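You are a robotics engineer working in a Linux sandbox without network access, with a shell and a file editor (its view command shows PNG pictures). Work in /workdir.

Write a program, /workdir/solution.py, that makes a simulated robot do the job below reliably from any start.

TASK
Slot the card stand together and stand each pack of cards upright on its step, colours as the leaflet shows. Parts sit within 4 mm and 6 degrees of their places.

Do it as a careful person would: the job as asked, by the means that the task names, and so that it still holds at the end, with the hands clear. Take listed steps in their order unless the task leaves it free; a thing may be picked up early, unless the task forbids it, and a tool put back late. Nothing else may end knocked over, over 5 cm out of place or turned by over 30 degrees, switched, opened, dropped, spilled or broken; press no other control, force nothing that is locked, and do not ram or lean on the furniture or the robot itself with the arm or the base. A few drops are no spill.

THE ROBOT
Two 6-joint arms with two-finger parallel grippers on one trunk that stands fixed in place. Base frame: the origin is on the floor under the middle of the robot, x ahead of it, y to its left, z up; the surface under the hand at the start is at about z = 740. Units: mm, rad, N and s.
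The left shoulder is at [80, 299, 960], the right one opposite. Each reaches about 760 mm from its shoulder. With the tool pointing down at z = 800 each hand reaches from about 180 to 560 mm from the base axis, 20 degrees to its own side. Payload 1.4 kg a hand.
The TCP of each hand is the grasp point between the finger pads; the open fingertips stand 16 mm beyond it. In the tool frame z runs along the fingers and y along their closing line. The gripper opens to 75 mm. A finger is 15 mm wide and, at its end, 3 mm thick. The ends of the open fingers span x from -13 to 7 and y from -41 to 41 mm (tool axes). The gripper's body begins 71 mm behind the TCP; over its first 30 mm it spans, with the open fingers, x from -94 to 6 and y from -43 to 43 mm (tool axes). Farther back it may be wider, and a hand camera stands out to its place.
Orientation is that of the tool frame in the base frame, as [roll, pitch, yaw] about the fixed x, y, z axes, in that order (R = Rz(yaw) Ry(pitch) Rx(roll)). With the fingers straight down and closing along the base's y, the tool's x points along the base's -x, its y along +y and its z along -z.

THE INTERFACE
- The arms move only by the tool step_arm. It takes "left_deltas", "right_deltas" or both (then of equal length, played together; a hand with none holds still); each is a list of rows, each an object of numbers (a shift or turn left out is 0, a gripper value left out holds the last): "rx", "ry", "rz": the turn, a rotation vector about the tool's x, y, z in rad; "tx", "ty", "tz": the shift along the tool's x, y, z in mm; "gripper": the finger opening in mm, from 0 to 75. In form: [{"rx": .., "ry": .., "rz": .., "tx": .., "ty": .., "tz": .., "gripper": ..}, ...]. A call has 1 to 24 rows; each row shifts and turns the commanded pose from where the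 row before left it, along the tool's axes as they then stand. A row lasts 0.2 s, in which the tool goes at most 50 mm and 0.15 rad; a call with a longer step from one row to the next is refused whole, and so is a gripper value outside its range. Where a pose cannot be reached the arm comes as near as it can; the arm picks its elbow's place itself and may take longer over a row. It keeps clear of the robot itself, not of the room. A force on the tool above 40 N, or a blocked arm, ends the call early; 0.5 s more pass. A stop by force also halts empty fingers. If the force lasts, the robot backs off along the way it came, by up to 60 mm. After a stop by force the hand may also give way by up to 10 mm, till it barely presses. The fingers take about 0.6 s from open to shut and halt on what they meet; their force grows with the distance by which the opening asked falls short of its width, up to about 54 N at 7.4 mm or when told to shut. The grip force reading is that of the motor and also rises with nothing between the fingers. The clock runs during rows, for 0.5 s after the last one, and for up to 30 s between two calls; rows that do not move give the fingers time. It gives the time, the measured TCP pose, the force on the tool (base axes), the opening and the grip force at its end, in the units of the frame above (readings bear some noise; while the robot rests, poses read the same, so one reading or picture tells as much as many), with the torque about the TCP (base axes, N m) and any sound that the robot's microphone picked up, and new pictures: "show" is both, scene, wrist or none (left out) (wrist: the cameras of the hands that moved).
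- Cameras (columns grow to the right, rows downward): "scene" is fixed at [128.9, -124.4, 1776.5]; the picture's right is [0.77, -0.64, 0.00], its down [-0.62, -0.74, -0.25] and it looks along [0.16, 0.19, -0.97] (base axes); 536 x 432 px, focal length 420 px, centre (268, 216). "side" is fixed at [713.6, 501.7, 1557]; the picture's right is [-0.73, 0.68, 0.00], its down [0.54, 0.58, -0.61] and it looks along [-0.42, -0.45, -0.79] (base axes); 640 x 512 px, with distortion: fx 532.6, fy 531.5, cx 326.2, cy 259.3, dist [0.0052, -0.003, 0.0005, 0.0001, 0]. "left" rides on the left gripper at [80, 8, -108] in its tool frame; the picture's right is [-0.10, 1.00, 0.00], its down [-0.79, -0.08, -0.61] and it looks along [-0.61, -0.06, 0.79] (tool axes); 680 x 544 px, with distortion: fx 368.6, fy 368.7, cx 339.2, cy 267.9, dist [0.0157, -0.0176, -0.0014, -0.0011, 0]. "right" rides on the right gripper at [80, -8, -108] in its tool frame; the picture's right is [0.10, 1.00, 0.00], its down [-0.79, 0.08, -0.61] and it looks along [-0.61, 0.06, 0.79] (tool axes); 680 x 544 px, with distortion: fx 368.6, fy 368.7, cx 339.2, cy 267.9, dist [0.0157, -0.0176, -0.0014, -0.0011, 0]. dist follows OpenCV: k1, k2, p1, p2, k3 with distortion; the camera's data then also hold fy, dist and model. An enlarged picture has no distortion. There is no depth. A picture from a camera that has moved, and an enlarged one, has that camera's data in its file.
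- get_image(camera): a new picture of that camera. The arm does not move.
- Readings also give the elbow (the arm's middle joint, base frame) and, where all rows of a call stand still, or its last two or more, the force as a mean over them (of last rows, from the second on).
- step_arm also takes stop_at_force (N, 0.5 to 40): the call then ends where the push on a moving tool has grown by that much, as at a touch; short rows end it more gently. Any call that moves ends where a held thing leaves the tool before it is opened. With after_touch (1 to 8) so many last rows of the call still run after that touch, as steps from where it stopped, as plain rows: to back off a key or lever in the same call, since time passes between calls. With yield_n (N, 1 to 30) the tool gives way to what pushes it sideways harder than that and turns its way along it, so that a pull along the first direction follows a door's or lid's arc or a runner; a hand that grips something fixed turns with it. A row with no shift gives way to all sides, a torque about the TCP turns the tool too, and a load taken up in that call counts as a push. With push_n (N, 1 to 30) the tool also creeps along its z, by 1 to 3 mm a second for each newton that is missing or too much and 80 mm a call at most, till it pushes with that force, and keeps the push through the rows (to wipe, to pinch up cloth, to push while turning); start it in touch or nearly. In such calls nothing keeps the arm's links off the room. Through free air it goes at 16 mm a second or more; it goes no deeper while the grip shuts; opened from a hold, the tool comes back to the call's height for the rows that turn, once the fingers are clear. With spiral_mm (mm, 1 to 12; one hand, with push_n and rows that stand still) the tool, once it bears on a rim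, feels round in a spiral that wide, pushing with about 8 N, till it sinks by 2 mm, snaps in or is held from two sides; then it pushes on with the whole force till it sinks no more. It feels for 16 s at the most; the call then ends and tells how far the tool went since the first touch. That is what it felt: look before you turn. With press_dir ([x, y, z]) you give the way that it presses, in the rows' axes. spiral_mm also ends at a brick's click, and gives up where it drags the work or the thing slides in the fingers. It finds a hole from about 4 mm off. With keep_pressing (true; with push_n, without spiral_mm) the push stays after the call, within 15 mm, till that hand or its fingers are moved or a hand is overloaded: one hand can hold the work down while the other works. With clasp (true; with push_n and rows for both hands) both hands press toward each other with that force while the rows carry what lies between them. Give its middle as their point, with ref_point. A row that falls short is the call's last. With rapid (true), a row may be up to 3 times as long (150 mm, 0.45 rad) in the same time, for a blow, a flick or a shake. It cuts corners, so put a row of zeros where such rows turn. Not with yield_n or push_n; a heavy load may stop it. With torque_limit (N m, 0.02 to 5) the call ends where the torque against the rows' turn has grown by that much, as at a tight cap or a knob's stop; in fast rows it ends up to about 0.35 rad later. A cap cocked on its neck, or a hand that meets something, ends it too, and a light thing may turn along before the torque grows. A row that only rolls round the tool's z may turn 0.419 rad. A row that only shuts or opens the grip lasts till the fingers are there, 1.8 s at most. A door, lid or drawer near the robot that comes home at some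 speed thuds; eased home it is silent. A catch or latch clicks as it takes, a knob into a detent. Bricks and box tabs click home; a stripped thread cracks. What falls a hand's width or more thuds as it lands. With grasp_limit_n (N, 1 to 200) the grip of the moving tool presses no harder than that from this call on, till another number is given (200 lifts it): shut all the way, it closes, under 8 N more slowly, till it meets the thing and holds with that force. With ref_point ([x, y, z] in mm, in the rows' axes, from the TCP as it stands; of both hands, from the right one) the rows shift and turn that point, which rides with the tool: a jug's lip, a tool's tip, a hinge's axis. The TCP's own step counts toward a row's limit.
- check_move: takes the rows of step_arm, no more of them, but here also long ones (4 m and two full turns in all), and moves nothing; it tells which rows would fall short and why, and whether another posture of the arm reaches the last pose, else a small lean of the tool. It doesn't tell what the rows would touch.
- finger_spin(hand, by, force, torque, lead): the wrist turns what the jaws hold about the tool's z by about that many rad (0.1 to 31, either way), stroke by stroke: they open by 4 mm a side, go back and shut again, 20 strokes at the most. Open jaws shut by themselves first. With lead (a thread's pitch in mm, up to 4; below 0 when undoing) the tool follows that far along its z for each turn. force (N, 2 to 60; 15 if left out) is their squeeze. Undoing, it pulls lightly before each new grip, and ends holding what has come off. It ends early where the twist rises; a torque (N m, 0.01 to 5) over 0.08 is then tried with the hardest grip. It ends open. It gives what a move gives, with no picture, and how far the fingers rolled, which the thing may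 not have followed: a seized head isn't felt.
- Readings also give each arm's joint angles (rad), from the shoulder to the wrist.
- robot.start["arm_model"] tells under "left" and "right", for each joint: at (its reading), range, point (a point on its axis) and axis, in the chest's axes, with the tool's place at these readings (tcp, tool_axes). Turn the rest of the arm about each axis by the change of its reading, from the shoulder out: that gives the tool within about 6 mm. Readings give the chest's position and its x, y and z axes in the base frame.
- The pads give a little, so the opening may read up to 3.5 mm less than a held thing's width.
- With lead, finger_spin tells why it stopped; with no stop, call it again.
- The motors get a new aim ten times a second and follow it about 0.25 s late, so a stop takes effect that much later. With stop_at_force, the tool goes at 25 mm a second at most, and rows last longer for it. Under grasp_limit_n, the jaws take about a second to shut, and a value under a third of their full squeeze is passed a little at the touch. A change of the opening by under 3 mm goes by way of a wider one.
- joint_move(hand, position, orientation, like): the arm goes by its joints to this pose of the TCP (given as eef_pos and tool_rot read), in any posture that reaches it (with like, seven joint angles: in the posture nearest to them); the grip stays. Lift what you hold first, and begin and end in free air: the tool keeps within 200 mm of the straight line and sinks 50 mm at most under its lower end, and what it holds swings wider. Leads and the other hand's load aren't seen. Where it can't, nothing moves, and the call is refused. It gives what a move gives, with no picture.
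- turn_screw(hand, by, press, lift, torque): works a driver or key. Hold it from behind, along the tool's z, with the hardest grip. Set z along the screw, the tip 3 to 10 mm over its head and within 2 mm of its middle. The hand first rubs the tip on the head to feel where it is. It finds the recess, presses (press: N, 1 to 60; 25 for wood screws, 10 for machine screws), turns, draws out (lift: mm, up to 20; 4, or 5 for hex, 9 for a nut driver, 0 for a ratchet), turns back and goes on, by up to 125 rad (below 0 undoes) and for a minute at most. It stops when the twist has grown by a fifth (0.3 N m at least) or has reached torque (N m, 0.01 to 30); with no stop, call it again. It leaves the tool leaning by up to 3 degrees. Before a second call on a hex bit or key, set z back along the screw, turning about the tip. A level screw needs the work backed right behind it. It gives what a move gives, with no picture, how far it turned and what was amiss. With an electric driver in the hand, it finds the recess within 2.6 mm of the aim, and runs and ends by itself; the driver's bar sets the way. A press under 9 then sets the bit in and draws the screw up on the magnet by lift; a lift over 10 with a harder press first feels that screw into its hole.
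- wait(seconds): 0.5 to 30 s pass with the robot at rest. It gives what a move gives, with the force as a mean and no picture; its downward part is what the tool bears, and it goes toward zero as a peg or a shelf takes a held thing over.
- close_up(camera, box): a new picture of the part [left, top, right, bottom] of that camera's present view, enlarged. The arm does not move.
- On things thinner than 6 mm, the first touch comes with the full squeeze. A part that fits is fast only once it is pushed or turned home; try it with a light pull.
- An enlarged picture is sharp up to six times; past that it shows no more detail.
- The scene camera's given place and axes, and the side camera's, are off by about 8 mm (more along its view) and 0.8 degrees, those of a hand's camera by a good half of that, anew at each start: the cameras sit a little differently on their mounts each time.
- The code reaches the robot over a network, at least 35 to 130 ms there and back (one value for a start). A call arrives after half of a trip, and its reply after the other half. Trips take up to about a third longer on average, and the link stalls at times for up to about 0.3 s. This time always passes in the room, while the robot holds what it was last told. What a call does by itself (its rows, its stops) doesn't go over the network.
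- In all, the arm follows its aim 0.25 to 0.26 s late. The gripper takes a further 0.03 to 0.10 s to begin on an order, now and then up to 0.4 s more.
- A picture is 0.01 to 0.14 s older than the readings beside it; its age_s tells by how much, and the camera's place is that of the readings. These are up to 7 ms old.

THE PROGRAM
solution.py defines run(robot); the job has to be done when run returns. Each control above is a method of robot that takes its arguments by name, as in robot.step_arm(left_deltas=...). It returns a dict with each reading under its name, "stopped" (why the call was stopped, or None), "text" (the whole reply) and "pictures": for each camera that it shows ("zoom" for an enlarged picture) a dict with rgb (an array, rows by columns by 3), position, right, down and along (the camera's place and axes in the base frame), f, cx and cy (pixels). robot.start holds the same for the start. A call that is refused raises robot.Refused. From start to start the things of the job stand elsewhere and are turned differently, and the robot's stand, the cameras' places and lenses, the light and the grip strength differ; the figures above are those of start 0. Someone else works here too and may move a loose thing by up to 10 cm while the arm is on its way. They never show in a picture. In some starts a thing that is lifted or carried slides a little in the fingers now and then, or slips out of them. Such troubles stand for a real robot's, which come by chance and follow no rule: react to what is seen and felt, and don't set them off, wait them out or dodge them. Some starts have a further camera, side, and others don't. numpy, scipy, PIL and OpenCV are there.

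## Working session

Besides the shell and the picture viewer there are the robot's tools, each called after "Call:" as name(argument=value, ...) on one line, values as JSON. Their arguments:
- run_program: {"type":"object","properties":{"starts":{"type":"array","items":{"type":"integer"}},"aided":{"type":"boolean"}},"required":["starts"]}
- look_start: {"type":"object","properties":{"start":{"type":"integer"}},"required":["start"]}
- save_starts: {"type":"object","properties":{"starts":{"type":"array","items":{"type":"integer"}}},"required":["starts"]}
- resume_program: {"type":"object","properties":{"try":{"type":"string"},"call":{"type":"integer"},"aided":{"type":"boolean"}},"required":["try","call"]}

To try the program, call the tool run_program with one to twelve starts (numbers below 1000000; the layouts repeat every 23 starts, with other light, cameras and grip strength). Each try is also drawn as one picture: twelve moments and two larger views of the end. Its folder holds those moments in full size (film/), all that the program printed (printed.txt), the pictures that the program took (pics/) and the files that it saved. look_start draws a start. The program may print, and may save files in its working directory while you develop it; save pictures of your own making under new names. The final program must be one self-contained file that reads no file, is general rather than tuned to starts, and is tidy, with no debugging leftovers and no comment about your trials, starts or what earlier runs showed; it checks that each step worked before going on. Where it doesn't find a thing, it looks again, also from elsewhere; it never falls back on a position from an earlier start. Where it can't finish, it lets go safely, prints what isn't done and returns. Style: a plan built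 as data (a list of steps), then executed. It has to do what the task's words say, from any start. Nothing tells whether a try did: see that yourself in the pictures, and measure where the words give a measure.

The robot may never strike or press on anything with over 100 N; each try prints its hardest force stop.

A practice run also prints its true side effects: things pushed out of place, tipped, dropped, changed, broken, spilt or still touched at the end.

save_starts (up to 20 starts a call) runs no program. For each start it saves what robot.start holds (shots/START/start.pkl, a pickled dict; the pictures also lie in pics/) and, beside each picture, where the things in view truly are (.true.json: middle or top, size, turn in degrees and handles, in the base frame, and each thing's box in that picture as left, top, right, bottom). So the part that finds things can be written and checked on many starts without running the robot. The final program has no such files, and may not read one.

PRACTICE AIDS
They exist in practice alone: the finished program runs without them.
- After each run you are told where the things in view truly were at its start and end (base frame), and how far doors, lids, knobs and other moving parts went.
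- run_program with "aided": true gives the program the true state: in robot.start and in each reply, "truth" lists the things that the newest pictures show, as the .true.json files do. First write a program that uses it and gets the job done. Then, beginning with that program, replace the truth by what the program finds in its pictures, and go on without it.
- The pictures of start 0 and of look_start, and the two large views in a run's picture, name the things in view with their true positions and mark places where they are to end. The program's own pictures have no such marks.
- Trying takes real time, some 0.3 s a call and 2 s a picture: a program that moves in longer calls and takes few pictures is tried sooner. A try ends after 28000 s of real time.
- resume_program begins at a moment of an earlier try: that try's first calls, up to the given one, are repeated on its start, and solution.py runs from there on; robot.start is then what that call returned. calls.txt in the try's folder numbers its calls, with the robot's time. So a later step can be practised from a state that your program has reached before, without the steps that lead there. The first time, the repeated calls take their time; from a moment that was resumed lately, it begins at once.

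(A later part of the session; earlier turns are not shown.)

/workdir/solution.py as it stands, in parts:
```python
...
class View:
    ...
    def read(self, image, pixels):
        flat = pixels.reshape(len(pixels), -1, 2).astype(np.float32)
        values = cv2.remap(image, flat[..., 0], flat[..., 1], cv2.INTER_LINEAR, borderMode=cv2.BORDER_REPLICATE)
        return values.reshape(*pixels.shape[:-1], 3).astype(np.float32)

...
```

Call:
run_program(starts=[184,185,186,187,188,189,190,191,192,193,194,195])

```text
start 184: the program ran to its end; ended at 1275 s after 589 calls; force stops 0; side effects: none; picture: runs/046_start184/film.png
truly, at the start (base frame, mm): card stand base middle [436.0, 74.0, 749.0], turned 85.0 degrees; stepped cheek middle [401.0, 445.0, 838.0], turned -90.0 degrees; stepped cheek middle [399.0, -267.0, 838.0], turned -91.0 degrees; teal name slat middle [302.0, 327.0, 790.0], turned -90.0 degrees; plain slat middle [342.0, 327.0, 790.0], turned -90.0 degrees; plain slat middle [382.0, 327.0, 790.0], turned -90.0 degrees; plain slat middle [422.0, 328.0, 790.0], turned -90.0 degrees; plain slat middle [462.0, 328.0, 790.0], turned -90.0 degrees; plain slat middle [502.0, 328.0, 790.0], turned -90.0 degrees; yellow notecard pack middle [400.0, -151.0, 793.0], turned -91.0 degrees; pink notecard pack middle [498.0, -152.0, 793.0], turned -91.0 degrees; green notecard pack middle [302.0, -150.0, 793.0], turned -91.0 degrees; purple notecard pack middle [351.0, -151.0, 793.0], turned -91.0 degrees; blue notecard pack middle [449.0, -152.0, 793.0], turned -91.0 degrees; slat tray middle [402.0, 357.0, 756.0], turned -90.0 degrees; card pack tray middle [400.0, -187.0, 756.0], turned -91.0 degrees
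truly, at the end (base frame, mm): card stand base middle [352.0, 53.0, 749.0], turned -90.0 degrees; stepped cheek middle [352.0, 98.0, 837.0], turned -90.0 degrees; stepped cheek middle [352.0, 8.0, 837.0], turned -90.0 degrees; teal name slat middle [299.0, 53.0, 802.0], turned -90.0 degrees; plain slat middle [321.0, 53.0, 828.0], turned -90.0 degrees; plain slat middle [342.0, 53.0, 854.0], turned -90.0 degrees; plain slat middle [363.0, 53.0, 880.0], turned -90.0 degrees; plain slat middle [383.0, 53.0, 906.0], turned -90.0 degrees; plain slat middle [404.0, 53.0, 932.0], turned -90.0 degrees; yellow notecard pack middle [309.0, 51.0, 859.0], turned -89.0 degrees; pink notecard pack middle [330.0, 51.0, 885.0], turned -90.0 degrees; green notecard pack middle [352.0, 51.0, 911.0], turned -90.0 degrees; purple notecard pack middle [372.0, 53.0, 937.0], turned -90.0 degrees; blue notecard pack middle [391.0, 52.0, 963.0], turned -90.0 degrees; slat tray middle [402.0, 357.0, 756.0], turned -90.0 degrees; card pack tray middle [400.0, -187.0, 756.0], turned -91.0 degrees
The stand is slotted together and every pack stands on its step.

start 185: the program ran to its end; ended at 1215 s after 551 calls; force stops 0; side effects: none; picture: runs/046_start185/film.png
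truly, at the start (base frame, mm): card stand base middle [507.0, 34.0, 749.0], turned 112.0 degrees; stepped cheek middle [500.0, 393.0, 838.0], turned -90.0 degrees; stepped cheek middle [529.0, -312.0, 838.0], turned -78.0 degrees; teal name slat middle [400.0, 275.0, 790.0], turned -90.0 degrees; plain slat middle [440.0, 275.0, 790.0], turned -90.0 degrees; plain slat middle [480.0, 275.0, 790.0], turned -90.0 degrees; plain slat middle [520.0, 275.0, 790.0], turned -90.0 degrees; plain slat middle [560.0, 275.0, 790.0], turned -90.0 degrees; plain slat middle [600.0, 275.0, 790.0], turned -90.0 degrees; yellow notecard pack middle [506.0, -198.0, 793.0], turned -78.0 degrees; pink notecard pack middle [602.0, -179.0, 793.0], turned -78.0 degrees; green notecard pack middle [410.0, -218.0, 793.0], turned -78.0 degrees; purple notecard pack middle [458.0, -208.0, 793.0], turned -78.0 degrees; blue notecard pack middle [554.0, -188.0, 793.0], turned -78.0 degrees; slat tray middle [500.0, 305.0, 756.0], turned -90.0 degrees; card pack tray middle [513.0, -234.0, 756.0], turned -78.0 degrees
truly, at the end (base frame, mm): card stand base middle [411.0, 1.0, 749.0], turned -90.0 degrees; stepped cheek middle [410.0, 46.0, 837.0], turned -89.0 degrees; stepped cheek middle [412.0, -44.0, 837.0], turned -90.0 degrees; teal name slat middle [359.0, 1.0, 802.0], turned -89.0 degrees; plain slat middle [380.0, 1.0, 828.0], turned -89.0 degrees; plain slat middle [401.0, 1.0, 854.0], turned -89.0 degrees; plain slat middle [421.0, 1.0, 880.0], turned -89.0 degrees; plain slat middle [443.0, 2.0, 906.0], turned -89.0 degrees; plain slat middle [464.0, 2.0, 932.0], turned -89.0 degrees; yellow notecard pack middle [368.0, -1.0, 859.0], turned -89.0 degrees; pink notecard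 pack middle [389.0, 1.0, 885.0], turned -89.0 degrees; green notecard pack middle [410.0, 0.0, 911.0], turned -89.0 degrees; purple notecard pack middle [429.0, 0.0, 937.0], turned -89.0 degrees; blue notecard pack middle [452.0, 1.0, 963.0], turned -89.0 degrees; slat tray middle [499.0, 305.0, 756.0], turned -90.0 degrees; card pack tray middle [507.0, -235.0, 756.0], turned -78.0 degrees
The stand is slotted together and every pack stands on its step.

start 186: the program ran to its end; ended at 1131 s after 546 calls; force stops 0; side effects: none; picture: runs/046_start186/film.png
truly, at the start (base frame, mm): card stand base middle [409.0, 52.0, 749.0], turned 82.0 degrees; stepped cheek middle [444.0, 401.0, 838.0], turned -90.0 degrees; stepped cheek middle [486.0, -288.0, 838.0], turned -78.0 degrees; teal name slat middle [344.0, 283.0, 790.0], turned -90.0 degrees; plain slat middle [384.0, 283.0, 790.0], turned -90.0 degrees; plain slat middle [424.0, 283.0, 790.0], turned -90.0 degrees; plain slat middle [464.0, 283.0, 790.0], turned -90.0 degrees; plain slat middle [504.0, 283.0, 790.0], turned -90.0 degrees; plain slat middle [544.0, 283.0, 790.0], turned -90.0 degrees; yellow notecard pack middle [462.0, -174.0, 793.0], turned -78.0 degrees; pink notecard pack middle [558.0, -154.0, 793.0], turned -78.0 degrees; green notecard pack middle [366.0, -194.0, 793.0], turned -78.0 degrees; purple notecard pack middle [414.0, -184.0, 793.0], turned -78.0 degrees; blue notecard pack middle [510.0, -164.0, 793.0], turned -78.0 degrees; slat tray middle [444.0, 313.0, 756.0], turned -90.0 degrees; card pack tray middle [470.0, -209.0, 756.0], turned -78.0 degrees
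truly, at the end (base frame, mm): card stand base middle [364.0, 21.0, 749.0], turned -89.0 degrees; stepped cheek middle [364.0, 66.0, 837.0], turned -89.0 degrees; stepped cheek middle [365.0, -24.0, 837.0], turned -89.0 degrees; teal name slat middle [312.0, 21.0, 802.0], turned -89.0 degrees; plain slat middle [333.0, 21.0, 828.0], turned -90.0 degrees; plain slat middle [354.0, 21.0, 854.0], turned -89.0 degrees; plain slat middle [374.0, 21.0, 880.0], turned -89.0 degrees; plain slat middle [395.0, 21.0, 906.0], turned -89.0 degrees; plain slat middle [417.0, 22.0, 932.0], turned -89.0 degrees; yellow notecard pack middle [321.0, 20.0, 859.0], turned -89.0 degrees; pink notecard pack middle [345.0, 20.0, 885.0], turned -89.0 degrees; green notecard pack middle [364.0, 20.0, 911.0], turned -89.0 degrees; purple notecard pack middle [383.0, 19.0, 937.0], turned -89.0 degrees; blue notecard pack middle [404.0, 22.0, 963.0], turned -89.0 degrees; slat tray middle [444.0, 313.0, 756.0], turned -90.0 degrees; card pack tray middle [470.0, -209.0, 756.0], turned -78.0 degrees
The stand is slotted together and every pack stands on its step.

start 187: the program ran to its end; ended at 1142 s after 544 calls; force stops 0; side effects: none; picture: runs/046_start187/film.png
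truly, at the start (base frame, mm): card stand base middle [449.0, 15.0, 749.0], turned -17.0 degrees; stepped cheek middle [491.0, 353.0, 838.0], turned -85.0 degrees; stepped cheek middle [520.0, -356.0, 838.0], turned -86.0 degrees; teal name slat middle [403.0, 226.0, 790.0], turned -85.0 degrees; plain slat middle [443.0, 230.0, 790.0], turned -85.0 degrees; plain slat middle [483.0, 234.0, 790.0], turned -85.0 degrees; plain slat middle [523.0, 237.0, 790.0], turned -85.0 degrees; plain slat middle [562.0, 241.0, 790.0], turned -85.0 degrees; plain slat middle [602.0, 245.0, 790.0], turned -85.0 degrees; yellow notecard pack middle [512.0, -241.0, 793.0], turned -86.0 degrees; pink notecard pack middle [610.0, -234.0, 793.0], turned -86.0 degrees; green notecard pack middle [414.0, -247.0, 793.0], turned -86.0 degrees; purple notecard pack middle [463.0, -244.0, 793.0], turned -86.0 degrees; blue notecard pack middle [561.0, -238.0, 793.0], turned -86.0 degrees; card pack tray middle [514.0, -277.0, 756.0], turned -86.0 degrees; slat tray middle [500.0, 265.0, 756.0], turned -85.0 degrees
truly, at the end (base frame, mm): card stand base middle [413.0, -15.0, 749.0], turned -90.0 degrees; stepped cheek middle [413.0, 30.0, 837.0], turned -90.0 degrees; stepped cheek middle [414.0, -60.0, 837.0], turned -90.0 degrees; teal name slat middle [361.0, -15.0, 802.0], turned -90.0 degrees; plain slat middle [382.0, -15.0, 828.0], turned -90.0 degrees; plain slat middle [403.0, -15.0, 854.0], turned -90.0 degrees; plain slat middle [424.0, -15.0, 880.0], turned -90.0 degrees; plain slat middle [445.0, -15.0, 906.0], turned -90.0 degrees; plain slat middle [466.0, -14.0, 932.0], turned -90.0 degrees; yellow notecard pack middle [371.0, -15.0, 859.0], turned -90.0 degrees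; pink notecard pack middle [393.0, -15.0, 885.0], turned -90.0 degrees; green notecard pack middle [412.0, -17.0, 911.0], turned -90.0 degrees; purple notecard pack middle [434.0, -16.0, 937.0], turned -90.0 degrees; blue notecard pack middle [456.0, -16.0, 963.0], turned -90.0 degrees; slat tray middle [499.0, 265.0, 756.0], turned -85.0 degrees; card pack tray middle [512.0, -276.0, 756.0], turned -86.0 degrees
The stand is slotted together and every pack stands on its step.

start 188: the program ran to its end; ended at 1264 s after 574 calls; force stops 0; side effects: none; picture: runs/046_start188/film.png
truly, at the start (base frame, mm): card stand base middle [435.0, -9.0, 749.0], turned 161.0 degrees; stepped cheek middle [485.0, 343.0, 838.0], turned -83.0 degrees; stepped cheek middle [505.0, -355.0, 838.0], turned -95.0 degrees; teal name slat middle [400.0, 214.0, 790.0], turned -83.0 degrees; plain slat middle [439.0, 219.0, 790.0], turned -83.0 degrees; plain slat middle [479.0, 224.0, 790.0], turned -83.0 degrees; plain slat middle [519.0, 228.0, 790.0], turned -83.0 degrees; plain slat middle [559.0, 233.0, 790.0], turned -83.0 degrees; plain slat middle [598.0, 238.0, 790.0], turned -83.0 degrees; yellow notecard pack middle [514.0, -239.0, 793.0], turned -95.0 degrees; pink notecard pack middle [612.0, -247.0, 793.0], turned -95.0 degrees; green notecard pack middle [417.0, -231.0, 793.0], turned -95.0 degrees; purple notecard pack middle [465.0, -235.0, 793.0], turned -95.0 degrees; blue notecard pack middle [563.0, -243.0, 793.0], turned -95.0 degrees; card pack tray middle [511.0, -275.0, 756.0], turned -95.0 degrees; slat tray middle [495.0, 256.0, 756.0], turned -83.0 degrees
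truly, at the end (base frame, mm): card stand base middle [407.0, 1.0, 749.0], turned -90.0 degrees; stepped cheek middle [407.0, 46.0, 837.0], turned -90.0 degrees; stepped cheek middle [408.0, -44.0, 837.0], turned -90.0 degrees; teal name slat middle [355.0, 1.0, 802.0], turned -89.0 degrees; plain slat middle [376.0, 1.0, 828.0], turned -89.0 degrees; plain slat middle [397.0, 1.0, 854.0], turned -89.0 degrees; plain slat middle [418.0, 1.0, 880.0], turned -89.0 degrees; plain slat middle [438.0, 1.0, 906.0], turned -89.0 degrees; plain slat middle [460.0, 1.0, 932.0], turned -89.0 degrees; yellow notecard pack middle [366.0, -1.0, 859.0], turned -89.0 degrees; pink notecard pack middle [387.0, 2.0, 885.0], turned -89.0 degrees; green notecard pack middle [406.0, 1.0, 911.0], turned -89.0 degrees; purple notecard pack middle [426.0, -1.0, 937.0], turned -90.0 degrees; blue notecard pack middle [447.0, 3.0, 963.0], turned -89.0 degrees; card pack tray middle [512.0, -275.0, 756.0], turned -95.0 degrees; slat tray middle [496.0, 256.0, 756.0], turned -83.0 degrees
The stand is slotted together and every pack stands on its step.

start 189: the program ran to its end; ended at 1216 s after 567 calls; force stops 0; side effects: none; picture: runs/046_start189/film.png
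truly, at the start (base frame, mm): card stand base middle [509.0, 69.0, 749.0], turned -161.0 degrees; stepped cheek middle [475.0, 458.0, 838.0], turned -113.0 degrees; stepped cheek middle [457.0, -259.0, 838.0], turned -93.0 degrees; teal name slat middle [338.0, 388.0, 790.0], turned -113.0 degrees; plain slat middle [375.0, 372.0, 790.0], turned -113.0 degrees; plain slat middle [412.0, 357.0, 790.0], turned -113.0 degrees; plain slat middle [449.0, 342.0, 790.0], turned -113.0 degrees; plain slat middle [486.0, 326.0, 790.0], turned -113.0 degrees; plain slat middle [522.0, 311.0, 790.0], turned -113.0 degrees; yellow notecard pack middle [463.0, -143.0, 793.0], turned -93.0 degrees; pink notecard pack middle [561.0, -148.0, 793.0], turned -93.0 degrees; green notecard pack middle [365.0, -139.0, 793.0], turned -93.0 degrees; purple notecard pack middle [414.0, -141.0, 793.0], turned -93.0 degrees; blue notecard pack middle [512.0, -146.0, 793.0], turned -93.0 degrees; card pack tray middle [461.0, -179.0, 756.0], turned -93.0 degrees; slat tray middle [442.0, 377.0, 756.0], turned -113.0 degrees
truly, at the end (base frame, mm): card stand base middle [362.0, 61.0, 749.0], turned -90.0 degrees; stepped cheek middle [363.0, 106.0, 837.0], turned -90.0 degrees; stepped cheek middle [363.0, 16.0, 837.0], turned -90.0 degrees; teal name slat middle [310.0, 61.0, 802.0], turned -90.0 degrees; plain slat middle [331.0, 61.0, 828.0], turned -90.0 degrees; plain slat middle [352.0, 61.0, 854.0], turned -90.0 degrees; plain slat middle [373.0, 61.0, 880.0], turned -90.0 degrees; plain slat middle [394.0, 61.0, 906.0], turned -90.0 degrees; plain slat middle [415.0, 62.0, 932.0], turned -90.0 degrees; yellow notecard pack middle [321.0, 61.0, 859.0], turned -90.0 degrees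; pink notecard pack middle [341.0, 59.0, 885.0], turned -90.0 degrees; green notecard pack middle [361.0, 60.0, 911.0], turned -90.0 degrees; purple notecard pack middle [382.0, 60.0, 937.0], turned -90.0 degrees; blue notecard pack middle [403.0, 61.0, 963.0], turned -90.0 degrees; slat tray middle [442.0, 377.0, 756.0], turned -112.0 degrees; card pack tray middle [461.0, -179.0, 756.0], turned -93.0 degrees
The stand is slotted together and every pack stands on its step.

start 190: the program ran to its end; ended at 1132 s after 527 calls; force stops 0; side effects: none; picture: runs/046_start190/film.png
truly, at the start (base frame, mm): card stand base middle [460.0, -15.0, 749.0], turned -157.0 degrees; stepped cheek middle [461.0, 353.0, 838.0], turned -101.0 degrees; stepped cheek middle [450.0, -345.0, 838.0], turned -90.0 degrees; teal name slat middle [339.0, 257.0, 790.0], turned -101.0 degrees; plain slat middle [379.0, 249.0, 790.0], turned -101.0 degrees; plain slat middle [418.0, 241.0, 790.0], turned -101.0 degrees; plain slat middle [457.0, 233.0, 790.0], turned -101.0 degrees; plain slat middle [496.0, 225.0, 790.0], turned -101.0 degrees; plain slat middle [535.0, 217.0, 790.0], turned -101.0 degrees; yellow notecard pack middle [450.0, -229.0, 793.0], turned -90.0 degrees; pink notecard pack middle [548.0, -229.0, 793.0], turned -90.0 degrees; green notecard pack middle [352.0, -229.0, 793.0], turned -90.0 degrees; purple notecard pack middle [401.0, -229.0, 793.0], turned -90.0 degrees; blue notecard pack middle [499.0, -229.0, 793.0], turned -90.0 degrees; slat tray middle [443.0, 266.0, 756.0], turned -101.0 degrees; card pack tray middle [450.0, -265.0, 756.0], turned -90.0 degrees
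truly, at the end (base frame, mm): card stand base middle [351.0, -29.0, 749.0], turned -89.0 degrees; stepped cheek middle [350.0, 16.0, 837.0], turned -89.0 degrees; stepped cheek middle [351.0, -74.0, 837.0], turned -89.0 degrees; teal name slat middle [299.0, -30.0, 802.0], turned -89.0 degrees; plain slat middle [319.0, -30.0, 828.0], turned -89.0 degrees; plain slat middle [340.0, -29.0, 854.0], turned -89.0 degrees; plain slat middle [361.0, -29.0, 880.0], turned -89.0 degrees; plain slat middle [382.0, -29.0, 906.0], turned -89.0 degrees; plain slat middle [403.0, -29.0, 932.0], turned -89.0 degrees; yellow notecard pack middle [308.0, -31.0, 859.0], turned -89.0 degrees; pink notecard pack middle [328.0, -30.0, 885.0], turned -89.0 degrees; green notecard pack middle [349.0, -31.0, 911.0], turned -89.0 degrees; purple notecard pack middle [371.0, -31.0, 937.0], turned -89.0 degrees; blue notecard pack middle [393.0, -29.0, 963.0], turned -89.0 degrees; slat tray middle [443.0, 266.0, 756.0], turned -101.0 degrees; card pack tray middle [450.0, -265.0, 756.0], turned -90.0 degrees
The stand is slotted together and every pack stands on its step.

start 191: the program ran to its end; ended at 1219 s after 572 calls; force stops 0; side effects: none; picture: runs/046_start191/film.png
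truly, at the start (base frame, mm): card stand base middle [488.0, -123.0, 749.0], turned 10.0 degrees; stepped cheek middle [443.0, 237.0, 838.0], turned -86.0 degrees; stepped cheek middle [447.0, -460.0, 838.0], turned -93.0 degrees; teal name slat middle [351.0, 113.0, 790.0], turned -86.0 degrees; plain slat middle [391.0, 115.0, 790.0], turned -86.0 degrees; plain slat middle [431.0, 118.0, 790.0], turned -86.0 degrees; plain slat middle [471.0, 121.0, 790.0], turned -86.0 degrees; plain slat middle [511.0, 124.0, 790.0], turned -86.0 degrees; plain slat middle [551.0, 126.0, 790.0], turned -86.0 degrees; yellow notecard pack middle [453.0, -344.0, 793.0], turned -93.0 degrees; pink notecard pack middle [551.0, -349.0, 793.0], turned -93.0 degrees; green notecard pack middle [355.0, -339.0, 793.0], turned -93.0 degrees; purple notecard pack middle [404.0, -341.0, 793.0], turned -93.0 degrees; blue notecard pack middle [502.0, -346.0, 793.0], turned -93.0 degrees; slat tray middle [449.0, 149.0, 756.0], turned -86.0 degrees; card pack tray middle [451.0, -380.0, 756.0], turned -93.0 degrees
truly, at the end (base frame, mm): card stand base middle [363.0, -96.0, 749.0], turned -91.0 degrees; stepped cheek middle [364.0, -51.0, 837.0], turned -91.0 degrees; stepped cheek middle [363.0, -141.0, 837.0], turned -91.0 degrees; teal name slat middle [310.0, -95.0, 802.0], turned -90.0 degrees; plain slat middle [332.0, -96.0, 828.0], turned -91.0 degrees; plain slat middle [352.0, -96.0, 854.0], turned -90.0 degrees; plain slat middle [374.0, -96.0, 880.0], turned -91.0 degrees; plain slat middle [395.0, -96.0, 906.0], turned -90.0 degrees; plain slat middle [416.0, -97.0, 932.0], turned -91.0 degrees; yellow notecard pack middle [319.0, -96.0, 859.0], turned -90.0 degrees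; pink notecard pack middle [342.0, -98.0, 885.0], turned -90.0 degrees; green notecard pack middle [361.0, -96.0, 911.0], turned -90.0 degrees; purple notecard pack middle [384.0, -96.0, 937.0], turned -90.0 degrees; blue notecard pack middle [405.0, -97.0, 963.0], turned -91.0 degrees; card pack tray middle [451.0, -380.0, 756.0], turned -93.0 degrees; slat tray middle [449.0, 149.0, 756.0], turned -86.0 degrees
The stand is slotted together and every pack stands on its step.

start 192: the program ran to its end; ended at 1341 s after 593 calls; force stops 0; side effects: none; picture: runs/046_start192/film.png
truly, at the start (base frame, mm): card stand base middle [544.0, -13.0, 749.0], turned -18.0 degrees; stepped cheek middle [503.0, 356.0, 838.0], turned -95.0 degrees; stepped cheek middle [500.0, -345.0, 838.0], turned -90.0 degrees; teal name slat middle [394.0, 247.0, 790.0], turned -95.0 degrees; plain slat middle [434.0, 244.0, 790.0], turned -95.0 degrees; plain slat middle [474.0, 240.0, 790.0], turned -95.0 degrees; plain slat middle [514.0, 237.0, 790.0], turned -95.0 degrees; plain slat middle [553.0, 234.0, 790.0], turned -95.0 degrees; plain slat middle [593.0, 231.0, 790.0], turned -95.0 degrees; yellow notecard pack middle [500.0, -229.0, 793.0], turned -90.0 degrees; pink notecard pack middle [598.0, -229.0, 793.0], turned -90.0 degrees; green notecard pack middle [402.0, -229.0, 793.0], turned -90.0 degrees; purple notecard pack middle [451.0, -229.0, 793.0], turned -90.0 degrees; blue notecard pack middle [549.0, -229.0, 793.0], turned -90.0 degrees; card pack tray middle [500.0, -265.0, 756.0], turned -90.0 degrees; slat tray middle [496.0, 269.0, 756.0], turned -95.0 degrees
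truly, at the end (base frame, mm): card stand base middle [403.0, -8.0, 749.0], turned -90.0 degrees; stepped cheek middle [403.0, 37.0, 837.0], turned -90.0 degrees; stepped cheek middle [404.0, -53.0, 837.0], turned -90.0 degrees; teal name slat middle [351.0, -8.0, 802.0], turned -89.0 degrees; plain slat middle [372.0, -9.0, 828.0], turned -90.0 degrees; plain slat middle [393.0, -9.0, 854.0], turned -89.0 degrees; plain slat middle [414.0, -8.0, 880.0], turned -90.0 degrees; plain slat middle [435.0, -8.0, 906.0], turned -89.0 degrees; plain slat middle [456.0, -8.0, 932.0], turned -90.0 degrees; yellow notecard pack middle [360.0, -9.0, 859.0], turned -89.0 degrees; pink notecard pack middle [382.0, -9.0, 885.0], turned -90.0 degrees; green notecard pack middle [402.0, -10.0, 911.0], turned -89.0 degrees; purple notecard pack middle [426.0, -7.0, 937.0], turned -89.0 degrees; blue notecard pack middle [444.0, -10.0, 963.0], turned -89.0 degrees; slat tray middle [497.0, 269.0, 756.0], turned -95.0 degrees; card pack tray middle [500.0, -265.0, 756.0], turned -90.0 degrees
The stand is slotted together and every pack stands on its step.

start 193: the program ran to its end; ended at 1231 s after 568 calls; force stops 0; side effects: none; picture: runs/046_start193/film.png
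truly, at the start (base frame, mm): card stand base middle [503.0, -5.0, 749.0], turned 168.0 degrees; stepped cheek middle [502.0, 349.0, 838.0], turned -93.0 degrees; stepped cheek middle [502.0, -339.0, 838.0], turned -91.0 degrees; teal name slat middle [397.0, 236.0, 790.0], turned -93.0 degrees; plain slat middle [437.0, 234.0, 790.0], turned -93.0 degrees; plain slat middle [477.0, 232.0, 790.0], turned -93.0 degrees; plain slat middle [517.0, 230.0, 790.0], turned -93.0 degrees; plain slat middle [557.0, 229.0, 790.0], turned -93.0 degrees; plain slat middle [597.0, 227.0, 790.0], turned -93.0 degrees; yellow notecard pack middle [505.0, -223.0, 793.0], turned -91.0 degrees; pink notecard pack middle [603.0, -226.0, 793.0], turned -91.0 degrees; green notecard pack middle [407.0, -221.0, 793.0], turned -91.0 degrees; purple notecard pack middle [456.0, -222.0, 793.0], turned -91.0 degrees; blue notecard pack middle [554.0, -224.0, 793.0], turned -91.0 degrees; slat tray middle [498.0, 261.0, 756.0], turned -93.0 degrees; card pack tray middle [504.0, -259.0, 756.0], turned -91.0 degrees
truly, at the end (base frame, mm): card stand base middle [404.0, -22.0, 749.0], turned -89.0 degrees; stepped cheek middle [404.0, 23.0, 837.0], turned -89.0 degrees; stepped cheek middle [405.0, -67.0, 837.0], turned -89.0 degrees; teal name slat middle [352.0, -23.0, 802.0], turned -89.0 degrees; plain slat middle [373.0, -23.0, 828.0], turned -89.0 degrees; plain slat middle [394.0, -22.0, 854.0], turned -89.0 degrees; plain slat middle [415.0, -22.0, 880.0], turned -89.0 degrees; plain slat middle [435.0, -22.0, 906.0], turned -89.0 degrees; plain slat middle [457.0, -21.0, 932.0], turned -89.0 degrees; yellow notecard pack middle [362.0, -23.0, 859.0], turned -89.0 degrees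; pink notecard pack middle [382.0, -22.0, 885.0], turned -89.0 degrees; green notecard pack middle [405.0, -22.0, 911.0], turned -89.0 degrees; purple notecard pack middle [424.0, -22.0, 937.0], turned -89.0 degrees; blue notecard pack middle [444.0, -22.0, 963.0], turned -89.0 degrees; slat tray middle [497.0, 261.0, 756.0], turned -93.0 degrees; card pack tray middle [504.0, -259.0, 756.0], turned -91.0 degrees
The stand is slotted together and every pack stands on its step.

start 194: the program ran to its end; ended at 1365 s after 603 calls; force stops 0; side effects: none; picture: runs/046_start194/film.png
truly, at the start (base frame, mm): card stand base middle [395.0, -131.0, 749.0], turned 92.0 degrees; stepped cheek middle [486.0, 248.0, 838.0], turned -85.0 degrees; stepped cheek middle [508.0, -455.0, 838.0], turned -92.0 degrees; teal name slat middle [397.0, 122.0, 790.0], turned -85.0 degrees; plain slat middle [437.0, 125.0, 790.0], turned -85.0 degrees; plain slat middle [477.0, 129.0, 790.0], turned -85.0 degrees; plain slat middle [517.0, 132.0, 790.0], turned -85.0 degrees; plain slat middle [556.0, 136.0, 790.0], turned -85.0 degrees; plain slat middle [596.0, 139.0, 790.0], turned -85.0 degrees; yellow notecard pack middle [511.0, -339.0, 793.0], turned -92.0 degrees; pink notecard pack middle [609.0, -342.0, 793.0], turned -92.0 degrees; green notecard pack middle [413.0, -336.0, 793.0], turned -92.0 degrees; purple notecard pack middle [462.0, -338.0, 793.0], turned -92.0 degrees; blue notecard pack middle [560.0, -340.0, 793.0], turned -92.0 degrees; slat tray middle [494.0, 160.0, 756.0], turned -85.0 degrees; card pack tray middle [510.0, -375.0, 756.0], turned -92.0 degrees
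truly, at the end (base frame, mm): card stand base middle [412.0, -86.0, 749.0], turned -90.0 degrees; stepped cheek middle [412.0, -41.0, 837.0], turned -89.0 degrees; stepped cheek middle [413.0, -131.0, 837.0], turned -90.0 degrees; teal name slat middle [360.0, -86.0, 802.0], turned -89.0 degrees; plain slat middle [381.0, -86.0, 828.0], turned -89.0 degrees; plain slat middle [402.0, -86.0, 854.0], turned -89.0 degrees; plain slat middle [422.0, -86.0, 880.0], turned -89.0 degrees; plain slat middle [443.0, -85.0, 906.0], turned -89.0 degrees; plain slat middle [465.0, -85.0, 932.0], turned -89.0 degrees; yellow notecard pack middle [369.0, -87.0, 859.0], turned -89.0 degrees; pink notecard pack middle [392.0, -87.0, 885.0], turned -89.0 degrees; green notecard pack middle [411.0, -87.0, 911.0], turned -89.0 degrees; purple notecard pack middle [430.0, -86.0, 937.0], turned -89.0 degrees; blue notecard pack middle [452.0, -87.0, 963.0], turned -89.0 degrees; card pack tray middle [505.0, -373.0, 756.0], turned -90.0 degrees
The stand is slotted together and every pack stands on its step.

start 195: the program ran to its end; ended at 1111 s after 534 calls; force stops 0; side effects: none; picture: runs/046_start195/film.png
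truly, at the start (base frame, mm): card stand base middle [401.0, 36.0, 749.0], turned -101.0 degrees; stepped cheek middle [400.0, 393.0, 838.0], turned -90.0 degrees; stepped cheek middle [404.0, -319.0, 838.0], turned -81.0 degrees; teal name slat middle [300.0, 275.0, 790.0], turned -90.0 degrees; plain slat middle [340.0, 275.0, 790.0], turned -90.0 degrees; plain slat middle [380.0, 275.0, 790.0], turned -90.0 degrees; plain slat middle [420.0, 275.0, 790.0], turned -90.0 degrees; plain slat middle [460.0, 275.0, 790.0], turned -90.0 degrees; plain slat middle [500.0, 275.0, 790.0], turned -90.0 degrees; yellow notecard pack middle [385.0, -204.0, 793.0], turned -81.0 degrees; pink notecard pack middle [482.0, -188.0, 793.0], turned -81.0 degrees; green notecard pack middle [289.0, -220.0, 793.0], turned -81.0 degrees; purple notecard pack middle [337.0, -212.0, 793.0], turned -81.0 degrees; blue notecard pack middle [434.0, -196.0, 793.0], turned -81.0 degrees; card pack tray middle [391.0, -240.0, 756.0], turned -81.0 degrees; slat tray middle [400.0, 305.0, 756.0], turned -90.0 degrees
truly, at the end (base frame, mm): card stand base middle [352.0, 7.0, 749.0], turned -90.0 degrees; stepped cheek middle [352.0, 52.0, 837.0], turned -90.0 degrees; stepped cheek middle [353.0, -38.0, 837.0], turned -90.0 degrees; teal name slat middle [300.0, 7.0, 802.0], turned -90.0 degrees; plain slat middle [321.0, 7.0, 828.0], turned -89.0 degrees; plain slat middle [342.0, 7.0, 854.0], turned -90.0 degrees; plain slat middle [363.0, 7.0, 880.0], turned -89.0 degrees; plain slat middle [383.0, 7.0, 906.0], turned -90.0 degrees; plain slat middle [405.0, 7.0, 932.0], turned -89.0 degrees; yellow notecard pack middle [312.0, 5.0, 859.0], turned -89.0 degrees; pink notecard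 pack middle [330.0, 6.0, 885.0], turned -89.0 degrees; green notecard pack middle [353.0, 5.0, 911.0], turned -89.0 degrees; purple notecard pack middle [372.0, 6.0, 937.0], turned -89.0 degrees; blue notecard pack middle [392.0, 6.0, 963.0], turned -89.0 degrees; slat tray middle [399.0, 305.0, 756.0], turned -90.0 degrees; card pack tray middle [391.0, -240.0, 756.0], turned -81.0 degrees
The stand is slotted together and every pack stands on its step.
```

```bash
cd /workdir && cmp solution.py dev/solution_046.py && echo same && python3 -c "import ast;ast.parse(open('solution.py').read());print('parses')" && wc -l solution.py && grep -nE "open\(|imwrite|pickle|truth|np\.load|np\.save" solution.py; ls runs | grep '^046' 
```

```text
same
parses
1753 solution.py
046_start184
046_start185
046_start186
046_start187
046_start188
046_start189
046_start190
046_start191
046_start192
046_start193
046_start194
046_start195
```

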